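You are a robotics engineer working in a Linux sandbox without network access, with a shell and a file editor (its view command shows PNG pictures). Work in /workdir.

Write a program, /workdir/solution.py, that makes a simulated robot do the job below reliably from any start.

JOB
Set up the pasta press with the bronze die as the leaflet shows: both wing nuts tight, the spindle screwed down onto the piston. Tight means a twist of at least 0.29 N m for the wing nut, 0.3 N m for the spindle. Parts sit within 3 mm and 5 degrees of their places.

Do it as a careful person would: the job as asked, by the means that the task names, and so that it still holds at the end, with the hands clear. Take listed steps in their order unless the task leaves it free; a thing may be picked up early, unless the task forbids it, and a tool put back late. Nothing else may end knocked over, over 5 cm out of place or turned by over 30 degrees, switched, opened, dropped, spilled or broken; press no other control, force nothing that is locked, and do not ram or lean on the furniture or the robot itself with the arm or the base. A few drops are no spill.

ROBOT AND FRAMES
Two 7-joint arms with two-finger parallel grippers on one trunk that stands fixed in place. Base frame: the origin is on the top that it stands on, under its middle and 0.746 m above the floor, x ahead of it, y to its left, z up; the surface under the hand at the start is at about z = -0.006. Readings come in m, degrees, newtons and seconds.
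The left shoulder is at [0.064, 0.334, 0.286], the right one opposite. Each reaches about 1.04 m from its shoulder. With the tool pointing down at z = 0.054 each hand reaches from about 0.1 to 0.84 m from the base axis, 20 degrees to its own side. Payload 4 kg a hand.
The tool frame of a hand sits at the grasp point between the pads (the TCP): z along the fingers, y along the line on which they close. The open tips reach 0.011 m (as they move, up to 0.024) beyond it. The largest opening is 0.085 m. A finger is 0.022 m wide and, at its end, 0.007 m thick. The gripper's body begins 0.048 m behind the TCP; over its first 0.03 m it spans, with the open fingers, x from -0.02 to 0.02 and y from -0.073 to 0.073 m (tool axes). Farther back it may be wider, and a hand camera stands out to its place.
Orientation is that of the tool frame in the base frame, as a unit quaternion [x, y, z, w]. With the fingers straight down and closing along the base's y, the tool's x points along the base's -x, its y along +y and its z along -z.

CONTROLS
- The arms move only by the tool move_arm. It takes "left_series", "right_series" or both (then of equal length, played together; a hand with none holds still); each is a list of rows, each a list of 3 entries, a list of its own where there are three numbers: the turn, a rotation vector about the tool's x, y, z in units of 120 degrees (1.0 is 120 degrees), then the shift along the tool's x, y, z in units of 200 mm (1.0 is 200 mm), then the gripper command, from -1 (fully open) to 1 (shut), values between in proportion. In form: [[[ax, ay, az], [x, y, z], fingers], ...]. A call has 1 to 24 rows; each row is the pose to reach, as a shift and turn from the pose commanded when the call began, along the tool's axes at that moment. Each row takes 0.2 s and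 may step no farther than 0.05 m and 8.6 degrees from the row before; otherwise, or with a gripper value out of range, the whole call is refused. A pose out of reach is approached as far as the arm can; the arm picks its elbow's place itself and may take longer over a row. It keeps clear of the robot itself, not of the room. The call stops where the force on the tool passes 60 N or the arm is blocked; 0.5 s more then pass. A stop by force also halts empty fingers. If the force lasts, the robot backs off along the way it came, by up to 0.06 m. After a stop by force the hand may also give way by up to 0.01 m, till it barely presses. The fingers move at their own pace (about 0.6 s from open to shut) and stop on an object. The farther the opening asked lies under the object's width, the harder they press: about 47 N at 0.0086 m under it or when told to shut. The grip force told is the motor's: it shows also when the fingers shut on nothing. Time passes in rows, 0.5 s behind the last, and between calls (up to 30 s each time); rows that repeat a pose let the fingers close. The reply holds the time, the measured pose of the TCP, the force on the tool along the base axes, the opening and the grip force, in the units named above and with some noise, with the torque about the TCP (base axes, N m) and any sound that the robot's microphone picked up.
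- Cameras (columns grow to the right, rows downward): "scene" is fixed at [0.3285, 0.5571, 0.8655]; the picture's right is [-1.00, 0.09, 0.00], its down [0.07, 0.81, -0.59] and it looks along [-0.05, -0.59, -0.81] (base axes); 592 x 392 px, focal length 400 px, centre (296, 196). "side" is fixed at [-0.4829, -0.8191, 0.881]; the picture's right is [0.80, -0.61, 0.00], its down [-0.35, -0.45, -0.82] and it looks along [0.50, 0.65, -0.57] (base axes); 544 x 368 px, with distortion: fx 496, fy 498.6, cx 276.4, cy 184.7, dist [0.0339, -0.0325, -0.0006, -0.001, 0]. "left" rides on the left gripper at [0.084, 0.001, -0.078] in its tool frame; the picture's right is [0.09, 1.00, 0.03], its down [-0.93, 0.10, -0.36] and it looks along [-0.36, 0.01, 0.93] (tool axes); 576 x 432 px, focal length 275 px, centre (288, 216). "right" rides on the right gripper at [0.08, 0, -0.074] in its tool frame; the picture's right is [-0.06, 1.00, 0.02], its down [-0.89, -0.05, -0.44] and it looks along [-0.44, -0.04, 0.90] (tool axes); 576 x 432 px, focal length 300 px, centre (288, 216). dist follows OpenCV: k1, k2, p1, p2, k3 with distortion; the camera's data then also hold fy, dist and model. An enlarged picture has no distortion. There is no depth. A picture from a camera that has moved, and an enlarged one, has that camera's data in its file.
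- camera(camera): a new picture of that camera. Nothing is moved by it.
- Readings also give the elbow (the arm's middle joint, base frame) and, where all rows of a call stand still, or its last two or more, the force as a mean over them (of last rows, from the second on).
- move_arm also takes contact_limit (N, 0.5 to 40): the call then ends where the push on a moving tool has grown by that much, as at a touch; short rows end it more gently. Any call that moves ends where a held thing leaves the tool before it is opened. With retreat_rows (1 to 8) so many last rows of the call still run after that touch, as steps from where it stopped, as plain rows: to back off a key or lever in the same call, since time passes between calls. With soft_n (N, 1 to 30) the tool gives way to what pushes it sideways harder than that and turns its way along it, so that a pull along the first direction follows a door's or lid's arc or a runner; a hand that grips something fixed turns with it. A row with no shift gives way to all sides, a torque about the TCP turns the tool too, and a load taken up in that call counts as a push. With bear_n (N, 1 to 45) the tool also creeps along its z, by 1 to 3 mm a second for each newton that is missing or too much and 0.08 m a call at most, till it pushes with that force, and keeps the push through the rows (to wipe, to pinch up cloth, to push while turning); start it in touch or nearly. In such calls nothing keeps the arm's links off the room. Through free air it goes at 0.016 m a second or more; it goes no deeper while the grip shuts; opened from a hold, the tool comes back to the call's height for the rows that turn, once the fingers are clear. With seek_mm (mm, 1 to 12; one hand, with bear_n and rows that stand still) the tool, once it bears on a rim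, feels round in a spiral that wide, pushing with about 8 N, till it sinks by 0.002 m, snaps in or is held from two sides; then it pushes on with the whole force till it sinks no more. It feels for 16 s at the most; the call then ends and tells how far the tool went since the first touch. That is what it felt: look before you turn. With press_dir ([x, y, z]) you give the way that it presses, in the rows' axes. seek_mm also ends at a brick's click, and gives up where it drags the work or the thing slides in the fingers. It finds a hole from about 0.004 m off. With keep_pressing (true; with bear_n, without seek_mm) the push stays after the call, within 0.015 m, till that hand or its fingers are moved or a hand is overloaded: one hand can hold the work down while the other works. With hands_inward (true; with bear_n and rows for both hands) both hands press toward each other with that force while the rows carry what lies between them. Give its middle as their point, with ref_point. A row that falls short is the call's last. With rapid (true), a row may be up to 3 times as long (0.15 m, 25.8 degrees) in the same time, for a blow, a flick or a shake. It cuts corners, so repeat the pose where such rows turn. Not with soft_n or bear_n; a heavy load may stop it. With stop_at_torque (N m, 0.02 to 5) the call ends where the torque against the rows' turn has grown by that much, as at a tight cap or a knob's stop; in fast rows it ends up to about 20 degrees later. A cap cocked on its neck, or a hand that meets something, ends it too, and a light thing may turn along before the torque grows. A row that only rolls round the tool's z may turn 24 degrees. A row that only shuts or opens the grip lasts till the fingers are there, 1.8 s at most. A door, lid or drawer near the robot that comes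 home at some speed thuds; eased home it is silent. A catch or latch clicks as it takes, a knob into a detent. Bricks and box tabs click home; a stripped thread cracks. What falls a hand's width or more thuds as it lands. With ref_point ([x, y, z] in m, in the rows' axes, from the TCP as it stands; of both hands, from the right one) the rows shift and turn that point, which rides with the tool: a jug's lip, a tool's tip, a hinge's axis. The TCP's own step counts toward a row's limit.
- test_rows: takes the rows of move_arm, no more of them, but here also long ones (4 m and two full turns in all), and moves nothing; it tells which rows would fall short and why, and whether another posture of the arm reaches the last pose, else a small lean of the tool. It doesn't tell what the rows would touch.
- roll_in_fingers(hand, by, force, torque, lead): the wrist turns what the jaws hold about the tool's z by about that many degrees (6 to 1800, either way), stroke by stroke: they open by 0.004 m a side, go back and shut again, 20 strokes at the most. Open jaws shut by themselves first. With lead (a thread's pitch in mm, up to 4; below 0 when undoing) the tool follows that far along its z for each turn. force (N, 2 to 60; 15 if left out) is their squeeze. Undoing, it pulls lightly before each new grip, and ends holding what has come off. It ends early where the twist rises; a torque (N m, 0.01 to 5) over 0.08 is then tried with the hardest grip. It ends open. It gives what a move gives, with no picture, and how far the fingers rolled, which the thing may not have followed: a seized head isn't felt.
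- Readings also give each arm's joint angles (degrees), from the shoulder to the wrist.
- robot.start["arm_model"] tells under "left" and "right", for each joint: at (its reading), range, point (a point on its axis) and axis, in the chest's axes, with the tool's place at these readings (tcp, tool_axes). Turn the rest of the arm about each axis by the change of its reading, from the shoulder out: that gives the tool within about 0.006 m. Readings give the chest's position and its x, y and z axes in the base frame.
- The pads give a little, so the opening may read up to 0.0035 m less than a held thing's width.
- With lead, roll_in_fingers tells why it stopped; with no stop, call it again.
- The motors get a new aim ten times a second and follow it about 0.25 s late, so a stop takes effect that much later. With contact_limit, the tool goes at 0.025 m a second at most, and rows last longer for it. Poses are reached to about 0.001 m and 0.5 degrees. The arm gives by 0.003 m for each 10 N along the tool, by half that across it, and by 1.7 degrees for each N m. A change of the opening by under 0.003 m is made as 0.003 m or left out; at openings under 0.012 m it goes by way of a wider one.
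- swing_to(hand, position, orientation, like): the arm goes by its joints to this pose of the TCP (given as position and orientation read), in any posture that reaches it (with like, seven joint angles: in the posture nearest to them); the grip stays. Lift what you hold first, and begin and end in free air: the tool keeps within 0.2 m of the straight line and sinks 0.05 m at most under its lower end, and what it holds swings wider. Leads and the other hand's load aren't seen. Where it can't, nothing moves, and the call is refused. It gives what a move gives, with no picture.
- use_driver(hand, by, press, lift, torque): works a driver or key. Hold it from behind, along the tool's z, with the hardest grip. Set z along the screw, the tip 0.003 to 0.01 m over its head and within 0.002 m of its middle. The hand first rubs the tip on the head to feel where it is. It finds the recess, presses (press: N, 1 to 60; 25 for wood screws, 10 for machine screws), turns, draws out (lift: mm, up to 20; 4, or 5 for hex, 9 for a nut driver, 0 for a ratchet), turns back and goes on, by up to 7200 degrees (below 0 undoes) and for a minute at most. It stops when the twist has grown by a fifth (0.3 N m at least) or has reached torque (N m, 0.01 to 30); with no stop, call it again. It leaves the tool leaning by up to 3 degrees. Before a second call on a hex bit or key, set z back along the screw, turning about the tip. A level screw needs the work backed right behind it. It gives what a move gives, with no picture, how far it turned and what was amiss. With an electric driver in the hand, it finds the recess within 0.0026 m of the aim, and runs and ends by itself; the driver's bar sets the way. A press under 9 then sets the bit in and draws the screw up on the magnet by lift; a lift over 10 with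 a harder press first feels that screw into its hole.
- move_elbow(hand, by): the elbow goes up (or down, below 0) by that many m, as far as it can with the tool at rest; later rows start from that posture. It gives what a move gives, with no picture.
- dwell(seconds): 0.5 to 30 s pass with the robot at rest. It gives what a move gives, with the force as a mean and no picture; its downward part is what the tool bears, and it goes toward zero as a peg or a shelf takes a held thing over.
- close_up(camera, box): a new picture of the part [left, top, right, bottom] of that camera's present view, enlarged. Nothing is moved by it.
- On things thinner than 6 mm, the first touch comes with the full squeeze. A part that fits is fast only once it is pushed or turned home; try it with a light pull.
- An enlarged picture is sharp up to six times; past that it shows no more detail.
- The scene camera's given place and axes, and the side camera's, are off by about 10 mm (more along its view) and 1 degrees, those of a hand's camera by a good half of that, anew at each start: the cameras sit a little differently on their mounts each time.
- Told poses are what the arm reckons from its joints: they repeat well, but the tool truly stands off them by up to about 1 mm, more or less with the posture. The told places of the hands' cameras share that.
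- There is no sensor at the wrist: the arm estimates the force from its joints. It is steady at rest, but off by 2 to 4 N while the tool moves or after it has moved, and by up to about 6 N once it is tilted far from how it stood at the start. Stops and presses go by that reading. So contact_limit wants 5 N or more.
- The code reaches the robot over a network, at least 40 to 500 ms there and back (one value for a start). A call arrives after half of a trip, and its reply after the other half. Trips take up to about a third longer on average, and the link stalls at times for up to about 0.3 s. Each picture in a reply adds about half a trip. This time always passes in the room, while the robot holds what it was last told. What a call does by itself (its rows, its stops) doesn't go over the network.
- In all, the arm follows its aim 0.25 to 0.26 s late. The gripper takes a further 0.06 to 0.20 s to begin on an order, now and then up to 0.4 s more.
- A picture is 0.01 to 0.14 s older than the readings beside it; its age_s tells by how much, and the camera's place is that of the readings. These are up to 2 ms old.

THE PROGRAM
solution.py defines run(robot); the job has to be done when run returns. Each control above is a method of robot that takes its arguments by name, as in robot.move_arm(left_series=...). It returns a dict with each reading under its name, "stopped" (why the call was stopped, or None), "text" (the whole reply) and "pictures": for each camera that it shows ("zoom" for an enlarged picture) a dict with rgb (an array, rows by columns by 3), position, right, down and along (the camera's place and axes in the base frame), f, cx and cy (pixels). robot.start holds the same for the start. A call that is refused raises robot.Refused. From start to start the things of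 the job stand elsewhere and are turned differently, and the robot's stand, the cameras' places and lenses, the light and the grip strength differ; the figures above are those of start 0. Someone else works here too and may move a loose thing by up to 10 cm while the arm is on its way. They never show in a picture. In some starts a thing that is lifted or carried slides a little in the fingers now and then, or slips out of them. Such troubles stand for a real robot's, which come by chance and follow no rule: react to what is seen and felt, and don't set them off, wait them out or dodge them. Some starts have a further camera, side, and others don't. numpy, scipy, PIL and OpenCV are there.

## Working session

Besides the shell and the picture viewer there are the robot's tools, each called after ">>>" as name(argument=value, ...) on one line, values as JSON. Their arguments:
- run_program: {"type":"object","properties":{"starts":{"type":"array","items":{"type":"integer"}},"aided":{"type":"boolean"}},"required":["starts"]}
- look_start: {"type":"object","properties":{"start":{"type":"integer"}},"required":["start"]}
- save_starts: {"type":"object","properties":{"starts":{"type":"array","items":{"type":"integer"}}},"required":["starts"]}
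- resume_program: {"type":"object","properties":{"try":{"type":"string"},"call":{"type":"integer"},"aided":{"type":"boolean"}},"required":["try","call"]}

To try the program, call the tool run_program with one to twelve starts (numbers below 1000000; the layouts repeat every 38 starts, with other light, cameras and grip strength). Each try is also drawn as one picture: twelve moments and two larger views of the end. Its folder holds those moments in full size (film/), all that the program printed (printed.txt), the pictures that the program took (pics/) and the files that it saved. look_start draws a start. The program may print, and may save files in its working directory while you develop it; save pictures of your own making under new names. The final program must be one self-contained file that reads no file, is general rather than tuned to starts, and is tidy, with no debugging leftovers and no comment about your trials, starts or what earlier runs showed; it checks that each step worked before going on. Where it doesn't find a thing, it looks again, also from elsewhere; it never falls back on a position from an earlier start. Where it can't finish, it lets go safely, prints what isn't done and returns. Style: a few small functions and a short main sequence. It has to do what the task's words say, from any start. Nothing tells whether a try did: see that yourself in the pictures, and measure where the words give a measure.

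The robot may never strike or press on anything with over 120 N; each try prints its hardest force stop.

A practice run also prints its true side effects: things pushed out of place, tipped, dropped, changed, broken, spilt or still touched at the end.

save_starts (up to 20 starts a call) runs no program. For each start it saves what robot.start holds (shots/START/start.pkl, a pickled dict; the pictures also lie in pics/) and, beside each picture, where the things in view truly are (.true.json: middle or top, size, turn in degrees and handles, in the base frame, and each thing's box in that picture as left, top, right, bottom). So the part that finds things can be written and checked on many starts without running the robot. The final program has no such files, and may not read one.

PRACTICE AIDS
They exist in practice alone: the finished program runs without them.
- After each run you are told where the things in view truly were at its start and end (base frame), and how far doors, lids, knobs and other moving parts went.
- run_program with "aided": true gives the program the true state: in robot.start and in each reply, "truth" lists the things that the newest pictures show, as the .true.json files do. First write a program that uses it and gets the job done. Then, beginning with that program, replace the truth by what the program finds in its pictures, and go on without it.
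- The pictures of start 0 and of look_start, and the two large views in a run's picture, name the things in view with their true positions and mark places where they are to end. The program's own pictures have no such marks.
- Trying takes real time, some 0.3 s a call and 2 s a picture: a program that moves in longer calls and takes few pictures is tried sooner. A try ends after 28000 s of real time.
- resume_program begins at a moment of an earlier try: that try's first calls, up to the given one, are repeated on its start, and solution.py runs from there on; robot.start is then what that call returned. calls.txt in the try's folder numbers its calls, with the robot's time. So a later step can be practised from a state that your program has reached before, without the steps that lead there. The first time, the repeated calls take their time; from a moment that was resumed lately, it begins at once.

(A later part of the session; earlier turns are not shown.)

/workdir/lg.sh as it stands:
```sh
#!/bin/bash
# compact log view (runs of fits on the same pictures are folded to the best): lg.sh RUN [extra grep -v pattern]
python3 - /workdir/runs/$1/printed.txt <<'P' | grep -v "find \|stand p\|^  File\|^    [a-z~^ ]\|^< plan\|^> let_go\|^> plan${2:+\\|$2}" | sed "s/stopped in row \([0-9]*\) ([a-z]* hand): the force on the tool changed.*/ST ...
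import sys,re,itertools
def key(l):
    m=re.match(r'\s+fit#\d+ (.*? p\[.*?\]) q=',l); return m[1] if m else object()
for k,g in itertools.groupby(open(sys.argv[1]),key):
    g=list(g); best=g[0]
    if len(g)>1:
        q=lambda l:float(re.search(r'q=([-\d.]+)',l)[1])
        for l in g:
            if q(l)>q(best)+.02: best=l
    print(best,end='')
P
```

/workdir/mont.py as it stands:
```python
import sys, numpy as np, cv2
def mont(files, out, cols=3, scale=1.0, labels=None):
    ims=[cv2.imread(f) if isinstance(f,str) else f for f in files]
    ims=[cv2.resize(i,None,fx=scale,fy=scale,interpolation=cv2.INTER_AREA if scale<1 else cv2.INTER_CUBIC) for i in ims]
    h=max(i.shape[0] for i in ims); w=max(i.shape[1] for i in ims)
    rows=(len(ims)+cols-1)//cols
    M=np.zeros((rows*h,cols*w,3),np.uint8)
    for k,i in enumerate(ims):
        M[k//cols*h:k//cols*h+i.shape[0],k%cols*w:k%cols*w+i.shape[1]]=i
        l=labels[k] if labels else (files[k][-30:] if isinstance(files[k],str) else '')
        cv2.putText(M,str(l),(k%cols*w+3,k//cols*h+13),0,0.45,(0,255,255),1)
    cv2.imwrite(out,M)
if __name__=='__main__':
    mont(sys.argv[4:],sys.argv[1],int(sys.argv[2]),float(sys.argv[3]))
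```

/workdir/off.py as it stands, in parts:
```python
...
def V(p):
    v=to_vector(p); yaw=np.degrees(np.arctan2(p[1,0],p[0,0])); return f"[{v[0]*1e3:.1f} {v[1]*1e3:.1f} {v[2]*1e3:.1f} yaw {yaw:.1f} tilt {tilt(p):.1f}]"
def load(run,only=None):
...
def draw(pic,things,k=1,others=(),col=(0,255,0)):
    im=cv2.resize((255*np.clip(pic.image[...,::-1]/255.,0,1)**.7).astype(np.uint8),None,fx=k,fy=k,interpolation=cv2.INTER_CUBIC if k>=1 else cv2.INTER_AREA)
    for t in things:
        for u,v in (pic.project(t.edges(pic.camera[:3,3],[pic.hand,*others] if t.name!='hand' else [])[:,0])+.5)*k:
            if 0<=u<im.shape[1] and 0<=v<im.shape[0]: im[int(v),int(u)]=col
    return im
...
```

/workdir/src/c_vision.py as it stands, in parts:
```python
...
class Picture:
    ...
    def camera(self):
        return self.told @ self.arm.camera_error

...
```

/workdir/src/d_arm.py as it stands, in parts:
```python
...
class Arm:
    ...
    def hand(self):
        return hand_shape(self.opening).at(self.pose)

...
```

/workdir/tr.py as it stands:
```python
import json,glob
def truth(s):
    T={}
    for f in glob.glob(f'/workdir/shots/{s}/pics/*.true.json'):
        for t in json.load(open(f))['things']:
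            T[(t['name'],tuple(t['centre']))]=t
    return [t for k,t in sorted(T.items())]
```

```bash
cd /workdir; ./lg.sh 043_start46 | grep -A9 "install.*wing nut" | head -34 | cut -c1-200; echo; ./lg.sh 043_start47 | awk '/install.*barrel/{p=1} p' | head -50 | cut -c1-150
```

```text
> install c378 t497 r579 wing nut 1
> pick c384 t513 r591 wing nut[184.6 -384.6 33.4 y141.0 t0.0] grasp left w42 [-0.0 -2.6 33.4 y90.0 t170.0]
 fit#397 wing nut p[89] q=0.84 [184.9 -385.9 33.6 y140.7 t0.0] moved [ 0.3 -1.3 0.2]
 fit#400 wing nut p[90] q=0.83 [184.6 -385.9 33.9 y140.7 t0.0] moved [-0.2 -0. 0.3]
 c393 t531 l cl [186.6 -383.6 66.8 y-129.0 t169.9] F[1.8, 2.0, 1.3] T[-0.14, 0.31, 0.1] w54.0 g0.1 
 fit#403 wing nut p[91] q=0.81 [185.1 -386.4 73.2 y140.6 t0.4] moved [ 0.6 -0.3 -0.3]
> put_down c396 t534 r607 [410.0 -300.0 -2.2 y-150.0 t0.0]
 fit#412 wing nut p[92] q=0.85 [410.1 -300.5 19.8 y-150.3 t0.2] moved [-0. -0.9 -2.5]
 fit#421 wing nut p[93] q=0.86 [409.9 -299.9 1.7 y-150.3 t0.5] moved [ 0.2 0.3 -0.9]
 c402 t542 l cl [408.8 -298.1 36.6 y-60.1 t169.6] F[0.7, 2.7, 1.1] T[-0.23, -0.09, 0.07] w42.9 g60.5 STOP9
--
> install c566 t843 r845 wing nut -1
Trouble: the wing nut cannot be gripped
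> recover c566 t843 r847 
 fit#545 wing nut p[110, 111] q=0.68 [177.3 -331.0 33.4 y22.8 t0.0] moved [0.4 0.4 0.7]
 fit#559 wing nut p[112] q=0.50 [173.7 -310.5 41.8 y22.9 t92.9] moved [-0.1 -2.5 0.9]
 fit#568 wing nut p[110, 111] q=0.31 [221.5 -311.4 41.7 y-84.3 t94.3] moved [-0.9 1.5 -0.7]
 fit#576 wing nut p[113] q=0.32 [223.4 -310.7 37.7 y-84.7 t71.3] moved [ 1.1 2.2 -2.7]
 fit#585 wing nut p[110, 111] q=0.35 [195.0 -340.4 40.5 y-125.0 t87.1] moved [-0.7 -1.6 0.1]
 fit#593 wing nut p[114] q=0.24 [195.6 -341.2 41.4 y-127.5 t89.9] moved [-0.2 -2.4 0. ]
 fit#604 wing nut p[110, 111] q=0.50 [241.2 -358.7 7.2 y-80.1 t96.9] moved [ 1.9 -2.1 -0.4]
--
> install c588 t866 r897 wing nut -1
Trouble: the wing nut cannot be gripped
> recover c588 t866 r898 
 fit#734 wing nut p[123, 124] q=0.70 [177.2 -331.0 33.4 y22.5 t0.0] moved [-0. -0.1 0.7]
 fit#746 wing nut p[125] q=0.24 [195.7 -341.2 41.5 y-126.2 t90.3] moved [ 1.1 -1.3 0.1]
 fit#755 wing nut p[123, 124] q=0.34 [172.5 -311.0 43.3 y21.3 t94.3] moved [-1.7 -3.5 1.9]
 fit#766 wing nut p[126] q=0.50 [173.7 -310.6 41.9 y22.5 t93.2] moved [-0.5 -3. 1. ]
 fit#778 wing nut p[123, 124] q=0.57 [242.1 -364.9 6.7 y-83.8 t96.9] moved [ 2.6 -3.6 -0.9]
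 fit#783 wing nut p[127] q=0.36 [243.9 -363.3 4.9 y-80.3 t82.5] moved [ 4.4 -1.9 -0.6]
 fit#791 wing nut p[123, 124] q=0.33 [196.5 -337.9 39.3 y-121.0 t86.9] moved [-0.2 1.1 -2.1]
--
> install c606 t896 r941 wing nut -1

> install c243 t309 r375 barrel
> pick c244 t309 r378 barrel[403.8 21.8 -4.8 y0.0 t0.0] grasp left w52 [0.0 -0.0 73.0 y-45.0 t180.0]
 fit#213 barrel p[58] q=0.89 [403.6 22.7 -4.9 y0.0 t0.0] moved [-0.2 0.8 -0. ]
 fit#214 barrel p[59] q=0.89 [403.3 22.4 -4.4 y0.0 t0.0] moved [-0.3 -0.3 0.4]
 c252 t323 l cl [403.2 22.9 68.3 y-44.9 t179.8] F[0.2, -0.2, 1.9] T[0.08, 0.26, -0.02] w64.0 g0.0 
 fit#215 barrel p[60] q=0.93 [403.6 22.1 35.7 y0.0 t0.2] moved [ 0.1 -0.2 0.2]
> seat c255 t326 r391 [279.8 11.8 47.4 y-15.7 t0.0]
 c257 t327 l {} [380.4 18.1 151.5 y-47.3 t179.8] F[1.1, 0.4, 0.7] T[0.26, 0.27, -0.17] w42.0 g0.1 stopped in row 3 (left hand): the held thing left th
 SHORT c257 left want [279.9 12.1 152.5 y-60.5 t179.7] is [380.4 18.1 151.5 y-47.3 t179.8] q[ 34. 29. -14. 100. 9. 52. -5.] model[ 44. 28. 0. 100. -0.
Trouble: the left arm stopped: stopped in row 3 (left hand): the held thing left the tool; the commanded pose is now the measured one
> recover c257 t327 r393 
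 fit#218 barrel p[61, 62] q=0.05 [384.8 20.2 76.2 y-2.5 t1.6] moved [ 4.1 2.3 -2.5]
 fit#221 barrel p[71, 72] q=0.67 [512.2 618.7 24.0 y-78.7 t92.5] moved [ 0.4 -0.4 0.2]
 fit#239 barrel p[73] q=0.31 [489.6 581.1 22.5 y-169.7 t89.9] moved [-0.6 -0.7 -1.3]
 fit#248 barrel p[71, 72] q=0.21 [461.3 624.8 23.7 y8.8 t92.1] moved [-1. 0.3 0. ]
 fit#257 barrel p[74] q=0.20 [461.6 624.6 25.6 y6.5 t94.9] moved [-0.7 0.1 1.8]
 fit#266 barrel p[71, 72] q=0.30 [478.6 579.1 22.6 y175.4 t90.3] moved [-2.3 0.5 -1.1]
 fit#275 barrel p[75] q=0.25 [477.1 577.6 23.4 y174.6 t91.0] moved [-3.8 -1. -0.3]
 fit#284 barrel p[71, 72] q=0.40 [432.5 601.5 23.2 y102.4 t91.5] moved [ 0.5 -1. -0.5]
 fit#293 barrel p[76] q=0.47 [433.8 601.2 23.8 y103.3 t91.9] moved [ 1.8 -1.3 0.1]
 fit#302 barrel p[71, 72] q=0.31 [476.3 608.2 -5.2 y0.0 t0.0] moved [ 0.6 2.8 -0.4]
 fit#303 barrel p[77] q=0.25 [477.8 607.6 -4.9 y0.0 t0.0] moved [ 2.1 2.2 -0.1]
 fit#304 barrel p[71, 72] q=0.17 [464.4 624.0 23.4 y-2.6 t92.1] moved [ 0.4 -1.7 -0.4]
 fit#313 barrel p[78] q=0.17 [465.3 622.9 24.4 y-4.3 t93.3] moved [ 1.2 -2.7 0.7]
> install c323 t402 r500 barrel
Trouble: the barrel cannot be gripped
> recover c339 t429 r555 
 fit#322 barrel p[79, 80] q=0.62 [512.0 618.6 23.3 y-78.7 t92.2] moved [ 0.4 0.4 -0.5]
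 fit#340 barrel p[81] q=0.30 [489.6 580.7 23.5 y-170.2 t91.4] moved [-1. 1. -0.2]
 fit#350 barrel p[79, 80] q=0.23 [466.7 643.2 24.4 y22.1 t93.9] moved [-1.7 3.6 -0.5]
 fit#358 barrel p[82] q=0.19 [468.5 639.8 22.1 y22.9 t89.3] moved [ 0.3 0.3 -1.7]
 fit#367 barrel p[79, 80] q=0.29 [488.1 579.6 22.7 y175.1 t90.6] moved [ 1.6 -3.2 -1. ]
 fit#376 barrel p[83] q=0.24 [490.3 582.9 22.5 y175.6 t90.1] moved [ 3.8 0.2 -1.2]
 fit#385 barrel p[79, 80] q=0.29 [500.6 655.1 24.3 y-6.0 t93.2] moved [-2.3 2. 0.6]
 fit#394 barrel p[84] q=0.26 [496.6 652.2 25.3 y-2.5 t94.7] moved [-6.3 -0.9 1.6]
 fit#405 barrel p[79, 80] q=0.39 [430.8 600.8 24.2 y101.7 t89.6] moved [-0.8 0.1 3.5]
 fit#412 barrel p[85] q=0.49 [434.0 601.1 23.8 y103.3 t91.9] moved [2.5 0.3 0.1]
 fit#421 barrel p[79, 80] q=0.29 [473.4 607.6 -5.5 y0.0 t0.0] moved [-1.2 1.3 -0.7]
 fit#422 barrel p[86] q=0.27 [477.8 608.2 -5.3 y0.0 t0.0] moved [ 3.2 1.9 -0.4]
> install c356 t473 r608 barrel
Trouble: the barrel cannot be gripped
> recover c374 t501 r648 
 fit#423 barrel p[87, 88] q=0.62 [511.9 618.6 23.4 y-78.6 t92.0] moved [ 0.6 0.5 -0.4]
 fit#441 barrel p[89] q=0.30 [489.5 580.5 23.3 y-169.4 t91.1] moved [ 0.6 -0.5 -0.5]
 fit#454 barrel p[87, 88] q=0.39 [477.2 649.7 25.2 y12.5 t95.2] moved [-0.9 3.5 0.9]
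 fit#459 barrel p[90] q=0.29 [477.2 649.2 26.3 y10.4 t96.1] moved [-0.8 3. 2.5]
 fit#468 barrel p[87, 88] q=0.28 [492.6 580.2 22.6 y176.5 t90.5] moved [ 0.2 -0.9 -1.1]
 fit#477 barrel p[91] q=0.23 [490.9 582.9 22.4 y174.6 t89.6] moved [-1.5 1.8 -1.4]
 fit#486 barrel p[87, 88] q=0.28 [501.1 651.7 23.2 y-6.5 t91.4] moved [-1.6 0.2 -0.5]
 fit#495 barrel p[92] q=0.27 [497.0 652.1 25.0 y-3.2 t94.0] moved [-5.7 0.7 1.2]
```

```bash
cd /workdir; ./lg.sh 043_start45 | awk '/install.*barrel/{p=1} /install.*piston/{p=0} p' | cut -c1-150; grep "find stand" runs/04[013]*/printed.txt | cut -c6-; ./lg.sh 043_start48 | grep -B6 "install.*barrel" | head -8 | cut -c1-150
```

```text
> install c174 t208 r268 barrel
> pick c177 t208 r283 barrel[166.8 327.4 -6.7 y0.0 t0.0] grasp right w53 [1.4 -1.4 73.2 y-45.0 t170.0]
 fit#162 barrel p[41] q=0.90 [165.1 326.6 -6.6 y0.0 t0.0] moved [-1.7 -0.8 0.1]
 fit#163 barrel p[42] q=0.90 [165.1 326.3 -6.6 y0.0 t0.0] moved [-0. -0.3 -0. ]
 c186 t229 r cl [165.5 326.1 67.4 y-45.0 t170.1] F[1.1, -0.3, -1.0] T[0.1, -0.01, -0.01] w64.8 g0.0 
 fit#164 barrel p[43] q=0.91 [165.4 326.4 33.7 y0.0 t0.1] moved [-0.2 -0.2 0.1]
> put_down c189 t232 r301 [250.0 290.0 -6.7 y-90.0 t0.0]
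 fit#167 barrel p[44] q=0.89 [249.5 289.7 18.5 y-90.1 t0.2] moved [-0.1 0.1 -0. ]
 fit#170 barrel p[45] q=0.89 [250.3 289.4 -1.3 y-90.1 t0.2] moved [ 0.2 -0.2 0.4]
 c197 t253 r cl [249.0 290.1 67.5 y-135.1 t170.1] F[1.2, -1.2, -2.5] T[0.19, 0.1, 0.09] w51.8 g33.8 STOP10
< let_go barrel[250.4 290.1 -6.4 y-90.2 t0.1]
> pick c200 t255 r332 barrel[250.4 290.1 -6.4 y-90.2 t0.1] grasp right w53 [-0.0 0.0 73.4 y165.0 t180.0]
 fit#173 barrel p[46] q=0.90 [250.3 290.3 -6.7 y-90.2 t0.1] moved [-0.2 0.2 -0.3]
 fit#174 barrel p[47] q=0.87 [250.2 290.3 -6.7 y-90.2 t0.1] moved [-0.1 0.1 -0. ]
 c208 t268 r cl [249.5 292.1 67.5 y75.0 t179.8] F[0.7, 0.7, 1.6] T[-0.13, -0.03, -0.01] w65.2 g0.0 
 fit#175 barrel p[48] q=0.90 [249.7 290.4 33.0 y-90.2 t0.2] moved [-0.4 0.3 -0.1]
> seat c211 t271 r346 [278.8 49.4 46.0 y-110.7 t0.0]
 fit#178 barrel p[49] q=0.93 [278.8 49.8 78.0 y-110.4 t0.3] moved [-0.3 0.3 0.1]
 fit#181 barrel p[50] q=0.93 [279.0 49.2 58.2 y-110.5 t0.1] moved [ 0.1 -0.7 -0.3]
 c219 t282 r cl [279.7 51.2 120.4 y54.7 t179.4] F[0.6, 2.0, -1.7] T[-0.24, 0.13, 0.02] w51.8 g37.4 STOP14
< seat True
< let_go barrel[279.4 48.9 46.0 y-110.5 t0.1]
 fit#185 barrel p[52, 53] q=0.26 [278.7 48.4 46.8 y-110.7 t1.9] moved [-0.1 -1. 0.8]
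Trouble: the barrel is not seated
> recover c232 t296 r375 
 fit#191 barrel p[54, 55] q=0.75 [184.7 35.1 21.7 y-90.2 t92.1] moved [ 0.7 1.2 -0.4]
 fit#209 barrel p[56] q=0.38 [157.0 8.7 21.7 y177.2 t91.2] moved [ 0.8 -1.3 -0.4]
 fit#218 barrel p[54, 55] q=0.32 [140.5 10.5 19.8 y-178.5 t88.7] moved [-5.4 -0.8 -2.3]
 fit#227 barrel p[57] q=0.41 [142.1 9.6 20.6 y-180.0 t89.3] moved [-3.8 -1.7 -1.5]
 fit#237 barrel p[54, 55] q=0.30 [139.0 59.5 23.4 y5.7 t94.0] moved [-4.8 -1.4 1. ]
 fit#245 barrel p[58] q=0.16 [136.8 58.9 21.8 y11.0 t91.8] moved [-7. -2.1 -0.3]
 fit#254 barrel p[54, 55] q=0.43 [187.9 35.7 -7.0 y0.0 t0.0] moved [ 0.2 -1.3 -0.3]
 fit#255 barrel p[59] q=0.30 [188.2 35.1 -7.3 y0.0 t0.0] moved [ 0.6 -1.9 -0.6]
 fit#257 barrel p[54, 55] q=0.23 [180.8 65.4 19.9 y-23.0 t88.4] moved [-2.5 -2. -1.1]
 fit#265 barrel p[60] q=0.19 [181.0 64.2 20.5 y-22.3 t89.0] moved [-2.3 -3.2 -1.7]
 fit#274 barrel p[54, 55] q=0.33 [182.7 35.0 21.7 y88.4 t91.8] moved [-0.9 4.2 -0.4]
 fit#284 barrel p[61] q=0.32 [182.8 34.7 23.0 y89.4 t93.5] moved [-1. 3.9 -2.2]
> install c249 t314 r429 barrel
> pick c254 t346 r451 barrel[184.7 35.1 21.7 y-90.2 t92.1] grasp right w51 [1.2 11.2 39.4 y83.8 t75.0]
 fit#292 barrel p[62] q=0.80 [185.5 34.8 21.4 y-90.3 t91.8] moved [ 0.8 -0.3 -0.3]
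 fit#301 barrel p[63] q=0.82 [185.8 34.8 21.8 y-90.3 t92.0] moved [ 0.3 -0. 0.4]
 c264 t366 r cl [145.6 35.9 32.4 y-179.6 t166.7] F[0.0, 1.3, 0.2] T[-0.16, 0.04, 0.07] w63.4 g0.2 
 fit#310 barrel p[64] q=0.84 [185.3 35.3 61.6 y-90.4 t92.1] moved [-0.1 0.3 -0.1]
> put_down c267 t368 r469 [225.3 314.7 22.1 y44.8 t92.0]
 fit#313 barrel p[65] q=0.85 [224.9 315.5 47.5 y44.9 t92.1] moved [-0.1 0.4 0.3]
 fit#316 barrel p[66] q=0.86 [224.8 315.2 27.4 y45.0 t92.1] moved [ 0.4 0. -0.1]
 c275 t383 r cl [252.8 288.6 32.6 y-44.6 t167.3] F[0.9, 0.1, -1.4] T[0.14, 0.08, 0.0] w51.5 g40.3 STOP9
< let_go barrel[225.3 315.9 22.2 y45.0 t92.0]
 fit#319 barrel p[67, 68] q=0.42 [237.2 265.8 21.4 y134.4 t91.7] moved [-1.8 0.4 -0.7]
 fit#329 barrel p[69] q=0.45 [237.8 265.8 25.1 y135.2 t97.0] moved [-1.3 0.4 1. ]
 fit#337 barrel p[67, 68] q=0.32 [281.1 310.2 22.2 y-44.2 t92.2] moved [3.1 0.6 0.1]
 fit#348 barrel p[70] q=0.31 [278.0 307.3 24.1 y-43.7 t95.1] moved [ 0.1 -2.4 -0. ]
 fit#355 barrel p[67, 68] q=0.53 [223.6 314.8 21.9 y45.7 t93.5] moved [-1.5 -1.1 -0.2]
 fit#364 barrel p[71] q=0.80 [223.9 314.3 21.2 y45.7 t91.9] moved [-1.2 -1.6 -0.9]
 fit#373 barrel p[67, 68] q=0.29 [234.7 270.9 21.0 y115.8 t90.1] moved [ 1.2 -0.1 -1.1]
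 fit#382 barrel p[72] q=0.24 [233.9 274.2 22.6 y114.4 t92.8] moved [0.3 3.2 0.4]
 fit#391 barrel p[67, 68] q=0.32 [266.3 282.4 -6.8 y0.0 t0.0] moved [ 0.8 0.3 -0.1]
 fit#392 barrel p[73] q=0.29 [265.7 282.1 -7.0 y0.0 t0.0] moved [ 0.3 0. -0.3]
 fit#393 barrel p[67, 68] q=0.25 [277.6 303.9 21.1 y-64.2 t89.8] moved [ 0.3 1.3 -1.1]
 fit#402 barrel p[74] q=0.20 [276.8 304.4 21.9 y-65.5 t91.9] moved [-0.5 1.9 -0.2]
 fit#412 barrel p[67, 68] q=0.33 [283.1 257.3 19.2 y-133.7 t88.5] moved [ 1. -1.5 -0.6]
 fit#420 barrel p[75] q=0.32 [282.5 256.8 21.6 y-134.4 t92.5] moved [ 0.4 -1.9 -0.5]
> pick c302 t432 r556 barrel[223.9 314.3 21.2 y45.7 t91.9] grasp right w51 [-0.5 9.5 49.0 y-87.2 t125.0]
 fit#429 barrel p[76] q=0.90 [223.2 314.3 22.4 y45.5 t92.0] moved [-0.6 -0. 1.2]
 fit#438 barrel p[77] q=0.90 [223.4 314.2 22.5 y45.5 t92.1] moved [ 0.1 -0.1 0.1]
 c311 t448 r cl [258.9 281.3 31.6 y-44.7 t142.7] F[0.9, -0.3, -2.4] T[0.24, 0.04, 0.15] w63.4 g0.0 
 c312 t449 r cl [259.3 280.0 31.2 y-44.8 t142.7] F[1.1, -0.6, -2.8] T[0.33, 0.13, 0.13] w63.4 g0.1 
 c313 t450 r cl [257.9 281.1 31.3 y-44.7 t142.7] F[0.2, -0.1, -2.4] T[0.3, 0.08, 0.09] w63.4 g0.1 
 fit#447 barrel p[78] q=0.89 [223.7 314.0 62.6 y45.6 t92.1] moved [ 0.1 -0.1 0.2]
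> put_down c316 t453 r574 [250.0 290.0 -6.7 y-137.8 t0.0]
 fit#450 barrel p[79] q=0.95 [249.8 290.8 18.0 y-137.9 t0.2] moved [-0.3 0.7 -0.6]
 fit#453 barrel p[80] q=0.95 [249.9 289.9 -1.4 y-137.8 t0.1] moved [ 0. -0.4 0. ]
 c323 t464 r cl [257.2 283.3 42.1 y134.9 t124.4] F[1.7, -0.3, -4.5] T[0.12, 0.06, 0.24] w51.8 g40.7 STOP10
< let_go barrel[250.6 289.8 -7.6 y-138.0 t0.1]
> pick c326 t467 r591 barrel[250.6 289.8 -7.6 y-138.0 t0.1] grasp right w53 [-0.0 -0.0 73.4 y-150.0 t180.0]
 fit#456 barrel p[81] q=0.89 [249.5 289.4 -7.2 y-138.0 t0.1] moved [-1. -0.4 0.4]
 fit#457 barrel p[82] q=0.88 [249.8 289.5 -6.5 y-138.0 t0.1] moved [0.2 0.1 0.7]
 c334 t479 r cl [248.6 290.5 67.4 y72.2 t179.8] F[0.8, -1.0, 0.6] T[0.19, 0.11, 0.0] w65.2 g0.1 
 fit#458 barrel p[83] q=0.90 [248.7 289.4 33.2 y-138.1 t0.2] moved [-0.8 -0.1 -0.4]
> seat c337 t482 r603 [278.8 49.4 46.0 y-155.7 t0.0]
 fit#461 barrel p[84] q=0.93 [279.1 49.4 79.0 y-155.6 t0.2] moved [0.3 0.1 0.5]
 fit#464 barrel p[85] q=0.94 [278.9 50.6 58.3 y-155.6 t0.5] moved [-0. 0.6 -0.2]
 c345 t492 r cl [279.0 51.0 125.5 y54.8 t179.3] F[0.7, 1.1, -2.4] T[0.08, 0.04, 0.02] w51.8 g33.4 STOP10
 c346 t497 r {'bear_n': 12} [278.6 51.3 125.2 y54.9 t179.4] F[-2.1, -1.6, 8.2] T[0.25, 0.2, 0.03] w51.8 g33.6 
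 c347 t499 r {'bear_n': 6} [278.6 51.2 125.1 y54.9 t179.3] F[-2.2, 0.4, 2.5] T[0.24, 0.07, -0.03] w51.8 g33.5 
 c348 t504 r {'bear_n': 12} [278.6 51.3 124.9 y54.9 t179.2] F[-2.9, -2.3, 9.2] T[0.08, 0.11, -0.01] w51.8 g33.6 
 c349 t506 r {'bear_n': 6} [278.6 51.3 124.9 y54.9 t179.1] F[-2.2, -0.9, 3.4] T[0.11, 0.12, 0.0] w51.8 g33.4 
 c350 t512 r {'bear_n': 12} [278.7 51.1 124.7 y54.8 t179.2] F[-3.4, -2.6, 9.6] T[0.09, 0.16, -0.03] w51.8 g33.8 
 c351 t513 r {'bear_n': 6} [278.7 51.1 124.7 y54.9 t179.2] F[-2.2, -0.5, 1.4] T[0.16, 0.11, -0.02] w51.8 g33.4 
< seat False
> seat c354 t516 r637 [278.8 49.4 46.0 y-155.7 t0.0]
 fit#468 barrel p[87] q=0.92 [280.1 50.8 78.6 y-155.6 t1.8] moved [ 1. 1.9 -0.1]
 fit#471 barrel p[88] q=0.94 [278.3 49.1 58.2 y-155.6 t0.1] moved [-0.2 -0.2 0.1]
 c362 t524 r cl [279.4 50.8 120.3 y54.8 t177.5] F[0.2, 0.4, -1.5] T[-0.11, 0.03, -0.02] w51.8 g33.8 STOP13
< seat True
< let_go barrel[279.0 49.0 46.2 y-155.6 t0.1]
 fit#475 barrel p[90, 91] q=0.91 [279.6 49.6 46.1 y-155.7 t0.2] moved [0.8 0.3 0.1]
040_start0/printed.txt:   find stand 0.53 [251.0 53.0 0.0 yaw 84.0 tilt 0.0] 0.2s
040_start1/printed.txt:   find stand 0.68 [272.0 -76.0 0.0 yaw 84.0 tilt 0.0] 0.2s
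040_start13/printed.txt:   find stand 0.53 [299.0 -7.0 0.0 yaw 88.0 tilt 0.0] 0.2s
040_start14/printed.txt:   find stand 0.63 [245.0 14.0 0.0 yaw 96.0 tilt 0.0] 0.7s
040_start15/printed.txt:   find stand 0.65 [299.0 -58.0 0.0 yaw 88.0 tilt 0.0] 0.7s
040_start15/printed.txt:   find stand 0.70 [302.6 -56.1 -5.5 yaw 88.0 tilt 0.0] 0.2s
040_start2/printed.txt:   find stand 0.53 [290.0 8.0 0.0 yaw 92.0 tilt 0.0] 0.2s
040_start4/printed.txt:   find stand 0.60 [281.0 95.0 0.0 yaw 88.0 tilt 0.0] 0.2s
040_start6/printed.txt:   find stand 0.58 [239.0 77.0 0.0 yaw 92.0 tilt 0.0] 0.6s
041_start39/printed.txt:   find stand 0.52 [284.0 -70.0 0.0 yaw 72.0 tilt 0.0] 0.2s
041_start39/printed.txt:   find stand 0.70 [277.0 -70.0 -0.9 yaw 84.0 tilt 0.0] 0.4s
041_start41/printed.txt:   find stand 0.53 [236.0 71.0 0.0 yaw 88.0 tilt 0.0] 0.2s
041_start43/printed.txt:   find stand 0.59 [338.0 50.0 0.0 yaw 88.0 tilt 0.0] 0.2s
041_start45/printed.txt:   find stand 0.63 [281.0 44.0 0.0 yaw 84.0 tilt 0.0] 0.2s
041_start46/printed.txt:   find stand 0.61 [218.0 20.0 0.0 yaw 92.0 tilt 0.0] 0.2s
041_start47/printed.txt:   find stand 0.51 [281.0 14.0 0.0 yaw 88.0 tilt 0.0] 0.2s
041_start48/printed.txt:   find stand 0.54 [290.0 92.0 0.0 yaw 88.0 tilt 0.0] 0.2s
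041_start53/printed.txt:   find stand 0.59 [302.0 -64.0 0.0 yaw 88.0 tilt 0.0] 0.2s
043_start43/printed.txt:   find stand 0.62 [335.0 50.0 0.0 yaw 88.0 tilt 0.0] 0.1s
043_start45/printed.txt:   find stand 0.63 [278.0 47.0 0.0 yaw 84.0 tilt 0.0] 0.1s
043_start46/printed.txt:   find stand 0.58 [218.0 20.0 0.0 yaw 92.0 tilt 0.0] 0.2s
043_start47/printed.txt:   find stand 0.51 [278.0 11.0 0.0 yaw 88.0 tilt 0.0] 0.2s
043_start47/printed.txt:   find stand 0.58 [279.8 14.0 -6.3 yaw 88.0 tilt 0.0] 0.3s
043_start48/printed.txt:   find stand 0.54 [290.0 92.0 0.0 yaw 88.0 tilt 0.0] 0.1s
043_start49/printed.txt:   find stand 0.66 [320.0 65.0 0.0 yaw 88.0 tilt 0.0] 0.1s
043_start50/printed.txt:   find stand 0.52 [296.0 -196.0 0.0 yaw 92.0 tilt 0.0] 0.2s
043_start53/printed.txt:   find stand 0.61 [305.0 -64.0 0.0 yaw 88.0 tilt 0.0] 0.2s
Trouble: the right arm stopped: stopped in row 2 (right hand): the held thing left the tool; the commanded pose is now the measured one
> recover c160 t209 r283 
 fit#248 bronze die p[44, 45] q=0.45 [405.7 -70.8 31.2 y0.0 t0.0] moved [ 1.9 -2.3 -0. ]
 fit#249 bronze die p[46] q=0.24 [408.3 -70.0 31.8 y0.0 t0.0] moved [ 4.5 -1.4 0.6]
 fit#250 bronze die p[44, 45] q=0.98 [282.0 94.4 46.0 y-31.3 t2.4] moved [ -1.2 0.6 -11.1]
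> install c175 t230 r299 bronze die
> install c175 t230 r299 barrel
--
```

```bash
cd /workdir; grep -A8 "c219 t282" runs/043_start45/printed.txt | cut -c1-250; sed -n '219,233p' runs/043_start45/calls.txt | cut -c1-200; ls runs/043_start45/film; cat > /tmp/m.py <<'E'
import sys; sys.path.insert(0,'/workdir')
from off import *
arms,P=load('043_start45',range(50,56))
for k in range(50,56): r=load.D['pics'][k]['reply']; print(k,r['time'],V(P[k].hand.pose),r['right_gripper_width'],r['right_joint angles'],r['left_position'])
mont([draw(P[k],[],.7) for k in range(50,56)],'v/a.png',3,1,[str(i) for i in range(50,56)])
E
python3 /tmp/m.py
```

```text
   c219 t282 r {'contact_limit': 8} [279.7 51.2 120.4 yaw 54.7 tilt 179.4] F[0.6, 2.0, -1.7] T[-0.24, 0.13, 0.02] w51.8 g37.4 stopped in row 14 (right hand): the force on the tool changed by as much as was asked; the 
< seat True
> let_go c219 t282 r361 
< let_go barrel[279.4 48.9 46.0 yaw -110.5 tilt 0.1]
   fit#185 barrel p[52, 53] q=0.26 [278.7 48.4 46.8 yaw -110.7 tilt 1.9] moved [-0.1 -1.   0.8] s=0.941
   fit#186 barrel p[52, 53] q=0.22 [277.2 51.6 45.4 yaw -110.7 tilt 2.8] moved [ 1.5  2.3 -0.8] s=0.941
   fit#187 barrel p[52, 53] q=0.25 [280.6 48.3 45.9 yaw -110.6 tilt 4.4] moved [-1.3 -1.1 -0.3] s=0.941
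   fit#188 barrel p[52, 53] q=0.27 [279.4 52.6 48.4 yaw -110.7 tilt 2.2] moved [ 0.5  3.3 -5.6] s=0.941
   fit#189 barrel p[52, 53] q=0.23 [276.7 48.7 47.9 yaw -110.6 tilt 4.6] moved [ 1.  -0.6 -6.3] s=0.941
   fit#190 barrel p[52, 53] q=0.26 [282.2 48.4 51.8 yaw -110.6 tilt 5.3] moved [ 0.3 -0.9 -2.4] s=0.941
Trouble: the barrel is not seated
219 281.9 s move_arm
220 283.1 s move_arm
221 284.5 s move_arm
222 284.6 s test_rows
223 284.7 s test_rows
224 285.7 s move_arm
225 287.1 s move_arm
226 289.4 s move_arm
227 289.5 s close_up
228 289.7 s test_rows
229 289.9 s test_rows
230 295.2 s move_arm
231 296.2 s move_arm
232 296.3 s close_up
233 298.2 s test_rows
00_0s.png
01_49s.png
02_105s.png
03_169s.png
04_263s.png
05_412s.png
06_645s.png
07_843s.png
08_1043s.png
09_1221s.png
10_1511s.png
11_1850s.png
50 277.0 [279.3 51.5 132.6 yaw 54.7 tilt 179.4] 0.0518 [49.3, 30.9, -15.5, 101.5, 10.3, 49.6, -14.8] [0.38, 0.509, 0.3799]
51 277.0 [279.3 51.5 132.6 yaw 54.7 tilt 179.4] 0.0518 [49.3, 30.9, -15.5, 101.5, 10.3, 49.6, -14.8] [0.38, 0.509, 0.3799]
52 289.4 [340.1 48.0 214.1 yaw 0.1 tilt 169.9] 0.0853 [45.4, 31.3, -4.8, 82.7, -5.5, 72.8, -47.6] [0.3801, 0.509, 0.3799]
53 296.2 [216.2 52.5 213.6 yaw 179.9 tilt 170.0] 0.0853 [41.4, 24.5, -46.2, 103.3, 31.4, 61.7, 79.5] [0.38, 0.509, 0.3799]
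54 308.8 [355.8 64.8 250.4 yaw -170.0 tilt 150.0] 0.0853 [-26.3, 2.6, -12.7, 90.6, 0.8, 86.8, 103.4] [0.3558, 0.0648, 0.2504]
55 314.3 [285.0 44.1 262.8 yaw -30.0 tilt 169.8] 0.0853 [-26.3, 2.6, -12.7, 90.6, 0.8, 86.8, 103.4] [0.285, 0.0441, 0.2628]
```

View /workdir/v/a.png

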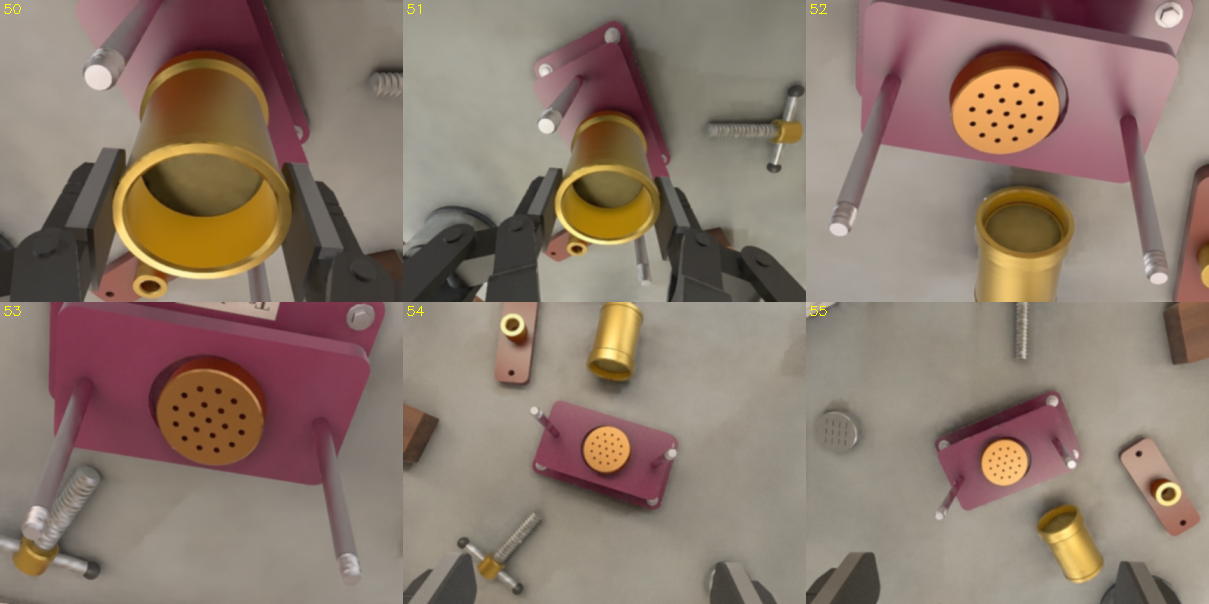

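```bash
cd /workdir; cat > solution.py <<'E'
def run(robot):
    r=robot.start
    print(r['right_position'],r['right_gripper_width'],r['right_wrist_force'],r['text'][:200])
    for c in ('right','scene'):
        r=robot.camera(camera=c); print([(t['name'],t['centre'],t['tilt']) for t in r['truth'] if 'barrel' in t['name']])
E
```

```text
(no output)
```

>>> resume_program(try="043_start45", call=225, aided=true)

```text
start 45: the program ran to its end; ended at 287 s after 2 calls; force stops 0; side effects: none; picture: runs/044_start45/film.png
truly, at the start (base frame, m): bronze die middle [0.225, 0.227, 0.001], turned -72.0 degrees; loaded barrel middle [0.166, 0.327, 0.03], turned -172.0 degrees; piston middle [0.451, 0.298, 0.011], turned -70.0 degrees; yoke middle [0.152, -0.083, 0.008], turned 9.0 degrees; wing nut middle [0.296, -0.256, 0.037], turned -51.0 degrees; wing nut middle [0.279, -0.302, 0.037], turned -48.0 degrees; spindle middle [0.399, -0.033, 0.004], turned 60.0 degrees; leaflet middle [0.602, 0.032, 0.134], turned -95.0 degrees; parts block middle [0.288, -0.252, 0.014], turned -101.0 degrees; flour bag middle [0.629, -0.361, 0.089]; steel ribbon die middle [0.393, 0.215, 0.001], turned -39.0 degrees
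truly, at the end (base frame, m): bronze die middle [0.28, 0.053, 0.052], turned -101.0 degrees; loaded barrel middle [0.149, 0.036, 0.021], turned -34.0 degrees; piston middle [0.451, 0.298, 0.011], turned -70.0 degrees; yoke middle [0.152, -0.089, 0.008], turned 7.0 degrees; wing nut middle [0.296, -0.256, 0.037], turned -51.0 degrees; wing nut middle [0.279, -0.302, 0.037], turned -48.0 degrees; spindle middle [0.399, -0.033, 0.004], turned 60.0 degrees; steel ribbon die middle [0.393, 0.215, 0.001], turned -39.0 degrees; leaflet middle [0.602, 0.032, 0.134], turned -95.0 degrees; parts block middle [0.288, -0.252, 0.014], turned -101.0 degrees
[0.2801, 0.0512, 0.1652] 0.0853 [-0.8, 0.3, -1.4] time: 287.1
left_position: [0.3799, 0.5089, 0.3798]
left_orientation: [-0.706, 0.708, -0.001, -0.003]
left_wrist_force: [-1.2, 0.2, 0.0]
left_mean force: [-1.14, 0.23, -0.03]
left_torque: [-0.14, -0.2
[('loaded barrel', [0.149, 0.036, 0.021], 92)]
[('loaded barrel', [0.149, 0.036, 0.021], 92)]
```

>>> resume_program(try="043_start45", call=226, aided=true)

```text
start 45: the program ran to its end; ended at 290 s after 2 calls; force stops 0; side effects: none; picture: runs/045_start45/film.png
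truly, at the start (base frame, m): bronze die middle [0.225, 0.227, 0.001], turned -72.0 degrees; loaded barrel middle [0.166, 0.327, 0.03], turned -172.0 degrees; piston middle [0.451, 0.298, 0.011], turned -70.0 degrees; yoke middle [0.152, -0.083, 0.008], turned 9.0 degrees; wing nut middle [0.296, -0.256, 0.037], turned -51.0 degrees; wing nut middle [0.279, -0.302, 0.037], turned -48.0 degrees; spindle middle [0.399, -0.033, 0.004], turned 60.0 degrees; leaflet middle [0.602, 0.032, 0.134], turned -95.0 degrees; parts block middle [0.288, -0.252, 0.014], turned -101.0 degrees; flour bag middle [0.629, -0.361, 0.089]; steel ribbon die middle [0.393, 0.215, 0.001], turned -39.0 degrees
truly, at the end (base frame, m): bronze die middle [0.28, 0.053, 0.052], turned -101.0 degrees; loaded barrel middle [0.149, 0.036, 0.021], turned -34.0 degrees; piston middle [0.451, 0.298, 0.011], turned -70.0 degrees; yoke middle [0.152, -0.089, 0.008], turned 7.0 degrees; wing nut middle [0.296, -0.256, 0.037], turned -51.0 degrees; wing nut middle [0.279, -0.302, 0.037], turned -48.0 degrees; spindle middle [0.399, -0.033, 0.004], turned 60.0 degrees; steel ribbon die middle [0.393, 0.215, 0.001], turned -39.0 degrees; leaflet middle [0.602, 0.032, 0.134], turned -95.0 degrees; parts block middle [0.288, -0.252, 0.014], turned -101.0 degrees
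[0.34, 0.0479, 0.214] 0.0853 [-0.3, 0.0, -1.6] time: 289.4
left_position: [0.38, 0.5089, 0.3798]
left_orientation: [-0.706, 0.708, -0.001, -0.003]
left_wrist_force: [-1.2, 0.2, 0.0]
left_mean force: [-1.16, 0.25, -0.03]
left_torque: [-0.15, -0.28,
[('loaded barrel', [0.149, 0.036, 0.021], 92)]
[('loaded barrel', [0.149, 0.036, 0.021], 92)]
```

>>> resume_program(try="043_start45", call=221, aided=true)

```text
start 45: the program ran to its end; ended at 285 s after 2 calls; force stops 0; side effects: none; picture: runs/046_start45/film.png
truly, at the start (base frame, m): bronze die middle [0.225, 0.227, 0.001], turned -72.0 degrees; loaded barrel middle [0.166, 0.327, 0.03], turned -172.0 degrees; piston middle [0.451, 0.298, 0.011], turned -70.0 degrees; yoke middle [0.152, -0.083, 0.008], turned 9.0 degrees; wing nut middle [0.296, -0.256, 0.037], turned -51.0 degrees; wing nut middle [0.279, -0.302, 0.037], turned -48.0 degrees; spindle middle [0.399, -0.033, 0.004], turned 60.0 degrees; leaflet middle [0.602, 0.032, 0.134], turned -95.0 degrees; parts block middle [0.288, -0.252, 0.014], turned -101.0 degrees; flour bag middle [0.629, -0.361, 0.089]; steel ribbon die middle [0.393, 0.215, 0.001], turned -39.0 degrees
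truly, at the end (base frame, m): bronze die middle [0.28, 0.053, 0.052], turned -101.0 degrees; loaded barrel middle [0.149, 0.036, 0.021], turned -34.0 degrees; piston middle [0.451, 0.298, 0.011], turned -70.0 degrees; yoke middle [0.152, -0.089, 0.008], turned 7.0 degrees; wing nut middle [0.296, -0.256, 0.037], turned -51.0 degrees; wing nut middle [0.279, -0.302, 0.037], turned -48.0 degrees; spindle middle [0.399, -0.033, 0.004], turned 60.0 degrees; steel ribbon die middle [0.393, 0.215, 0.001], turned -39.0 degrees; leaflet middle [0.602, 0.032, 0.134], turned -95.0 degrees; parts block middle [0.288, -0.252, 0.014], turned -101.0 degrees
[0.28, 0.0514, 0.1659] 0.0605 [-0.8, 0.1, -1.5] time: 284.5
left_position: [0.3799, 0.5089, 0.3798]
left_orientation: [-0.706, 0.708, -0.001, -0.003]
left_wrist_force: [-1.1, 0.2, -0.1]
left_torque: [-0.15, -0.27, 0.08]
left_gripper_width: 0.0853
l
[('loaded barrel', [0.149, 0.036, 0.021], 92)]
[('loaded barrel', [0.149, 0.036, 0.021], 92)]
```

>>> resume_program(try="043_start45", call=220, aided=true)

```text
start 45: the program ran to its end; ended at 283 s after 2 calls; force stops 0; side effects: none; picture: runs/047_start45/film.png
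truly, at the start (base frame, m): bronze die middle [0.225, 0.227, 0.001], turned -72.0 degrees; loaded barrel middle [0.166, 0.327, 0.03], turned -172.0 degrees; piston middle [0.451, 0.298, 0.011], turned -70.0 degrees; yoke middle [0.152, -0.083, 0.008], turned 9.0 degrees; wing nut middle [0.296, -0.256, 0.037], turned -51.0 degrees; wing nut middle [0.279, -0.302, 0.037], turned -48.0 degrees; spindle middle [0.399, -0.033, 0.004], turned 60.0 degrees; leaflet middle [0.602, 0.032, 0.134], turned -95.0 degrees; parts block middle [0.288, -0.252, 0.014], turned -101.0 degrees; flour bag middle [0.629, -0.361, 0.089]; steel ribbon die middle [0.393, 0.215, 0.001], turned -39.0 degrees
truly, at the end (base frame, m): bronze die middle [0.28, 0.053, 0.052], turned -101.0 degrees; loaded barrel middle [0.148, -0.004, 0.021], turned 87.0 degrees; piston middle [0.451, 0.298, 0.011], turned -70.0 degrees; yoke middle [0.152, -0.089, 0.008], turned 7.0 degrees; wing nut middle [0.296, -0.256, 0.037], turned -51.0 degrees; wing nut middle [0.279, -0.302, 0.037], turned -48.0 degrees; spindle middle [0.399, -0.033, 0.004], turned 60.0 degrees; steel ribbon die middle [0.393, 0.215, 0.001], turned -39.0 degrees; leaflet middle [0.602, 0.032, 0.134], turned -95.0 degrees; parts block middle [0.288, -0.252, 0.014], turned -101.0 degrees
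[0.2799, 0.0512, 0.1205] 0.0605 [0.5, 1.8, 0.4] time: 283.1
left_position: [0.3799, 0.5089, 0.3798]
left_orientation: [-0.706, 0.708, -0.001, -0.003]
left_wrist_force: [-1.1, 0.3, -0.1]
left_mean force: [-1.09, 0.25, -0.04]
left_torque: [-0.16, -0.
[('loaded barrel', [0.147, -0.019, 0.021], 92)]
[('loaded barrel', [0.148, -0.009, 0.021], 92)]
```

>>> resume_program(try="043_start45", call=219, aided=true)

```text
start 45: the program ran to its end; ended at 282 s after 2 calls; force stops 0; side effects: press barrel is still touched; picture: runs/048_start45/film.png
truly, at the start (base frame, m): bronze die middle [0.225, 0.227, 0.001], turned -72.0 degrees; loaded barrel middle [0.166, 0.327, 0.03], turned -172.0 degrees; piston middle [0.451, 0.298, 0.011], turned -70.0 degrees; yoke middle [0.152, -0.083, 0.008], turned 9.0 degrees; wing nut middle [0.296, -0.256, 0.037], turned -51.0 degrees; wing nut middle [0.279, -0.302, 0.037], turned -48.0 degrees; spindle middle [0.399, -0.033, 0.004], turned 60.0 degrees; leaflet middle [0.602, 0.032, 0.134], turned -95.0 degrees; parts block middle [0.288, -0.252, 0.014], turned -101.0 degrees; flour bag middle [0.629, -0.361, 0.089]; steel ribbon die middle [0.393, 0.215, 0.001], turned -39.0 degrees
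truly, at the end (base frame, m): bronze die middle [0.279, 0.05, 0.049], turned -108.0 degrees; loaded barrel middle [0.279, 0.05, 0.083], turned 77.0 degrees; piston middle [0.451, 0.298, 0.011], turned -70.0 degrees; yoke middle [0.152, -0.083, 0.008], turned 9.0 degrees; wing nut middle [0.296, -0.256, 0.037], turned -51.0 degrees; wing nut middle [0.279, -0.302, 0.037], turned -48.0 degrees; spindle middle [0.399, -0.033, 0.004], turned 60.0 degrees; steel ribbon die middle [0.393, 0.215, 0.001], turned -39.0 degrees; leaflet middle [0.602, 0.032, 0.134], turned -95.0 degrees; parts block middle [0.288, -0.252, 0.014], turned -101.0 degrees
[0.2797, 0.0513, 0.1206] 0.0518 [0.6, 2.0, -1.7] time: 281.9
left_position: [0.3799, 0.5089, 0.3798]
left_orientation: [-0.706, 0.708, -0.001, -0.003]
left_wrist_force: [-1.1, 0.3, -0.1]
left_torque: [-0.16, -0.27, 0.09]
left_gripper_width: 0.0853
l
[('loaded barrel', [0.279, 0.05, 0.083], 0)]
[('loaded barrel', [0.279, 0.05, 0.083], 0)]
```

```bash
cd /workdir; ls runs/048_start45/film runs/047_start45/film runs/048_start45/pics
```

```text
runs/047_start45/film:
00_0s.png
01_17s.png
02_37s.png
03_56s.png
04_76s.png
05_96s.png
06_132s.png
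07_158s.png
08_189s.png
09_223s.png
10_263s.png
11_283s.png

runs/048_start45/film:
00_0s.png
01_17s.png
02_37s.png
03_56s.png
04_76s.png
05_96s.png
06_132s.png
07_158s.png
08_189s.png
09_223s.png
10_263s.png
11_282s.png

runs/048_start45/pics:
252_right.json
252_right.png
253_scene.json
253_scene.png
```

```bash
cd /workdir; cat > solution.py <<'E'
def run(robot):
    for w in (.0427,.0427,.048,.052,.056,.060):
        r=robot.move_arm(right_series=[[[0,0,0],[0,0,0],1-2*w/.085]]*2)
        print(r['time'],r['right_position'],r['right_gripper_width'],r['right_wrist_force'],r['right_grasp_force'],r['stopped'],r.get('heard'),end=' ')
        r=robot.camera(camera='right'); print([(t['centre'],t['tilt']) for t in r['truth'] if 'barrel' in t['name']])
E
```

```text
(no output)
```

>>> resume_program(try="043_start45", call=219, aided=true)

```text
start 45: the program ran to its end; ended at 290 s after 12 calls; force stops 0; side effects: the hand isn't clear of press barrel; picture: runs/049_start45/film.png
truly, at the start (base frame, m): bronze die middle [0.225, 0.227, 0.001], turned -72.0 degrees; loaded barrel middle [0.166, 0.327, 0.03], turned -172.0 degrees; piston middle [0.451, 0.298, 0.011], turned -70.0 degrees; yoke middle [0.152, -0.083, 0.008], turned 9.0 degrees; wing nut middle [0.296, -0.256, 0.037], turned -51.0 degrees; wing nut middle [0.279, -0.302, 0.037], turned -48.0 degrees; spindle middle [0.399, -0.033, 0.004], turned 60.0 degrees; leaflet middle [0.602, 0.032, 0.134], turned -95.0 degrees; parts block middle [0.288, -0.252, 0.014], turned -101.0 degrees; flour bag middle [0.629, -0.361, 0.089]; steel ribbon die middle [0.393, 0.215, 0.001], turned -39.0 degrees
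truly, at the end (base frame, m): bronze die middle [0.279, 0.05, 0.049], turned -108.0 degrees; loaded barrel middle [0.279, 0.05, 0.083], turned 77.0 degrees; piston middle [0.451, 0.298, 0.011], turned -70.0 degrees; yoke middle [0.152, -0.083, 0.008], turned 9.0 degrees; wing nut middle [0.296, -0.256, 0.037], turned -51.0 degrees; wing nut middle [0.279, -0.302, 0.037], turned -48.0 degrees; spindle middle [0.399, -0.033, 0.004], turned 60.0 degrees; steel ribbon die middle [0.393, 0.215, 0.001], turned -39.0 degrees; leaflet middle [0.602, 0.032, 0.134], turned -95.0 degrees; parts block middle [0.288, -0.252, 0.014], turned -101.0 degrees
282.9 [0.2797, 0.0513, 0.1206] 0.0518 [0.7, 2.1, -2.0] 37.7 None None [([0.279, 0.05, 0.083], 0)]
284.0 [0.2797, 0.0513, 0.1206] 0.0518 [0.9, 2.0, -2.2] 37.4 None None [([0.279, 0.05, 0.083], 0)]
285.1 [0.2797, 0.0513, 0.1205] 0.0518 [0.8, 2.1, -2.3] 24.9 None None [([0.279, 0.05, 0.083], 0)]
286.8 [0.2798, 0.0515, 0.1209] 0.0529 [0.9, 1.7, 0.7] 0.1 None None [([0.279, 0.05, 0.083], 0)]
288.4 [0.2798, 0.0515, 0.1209] 0.0569 [0.8, 1.7, 0.6] 0.0 None None [([0.279, 0.05, 0.083], 0)]
289.5 [0.2798, 0.0515, 0.1208] 0.0608 [1.1, 1.4, 0.7] 0.0 None None [([0.279, 0.05, 0.083], 0)]
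```

```bash
cd /workdir; sed -i 's/(.0427,.0427,.048,.052,.056,.060)/(.0598,.0598)/' solution.py
```

```text
(no output)
```

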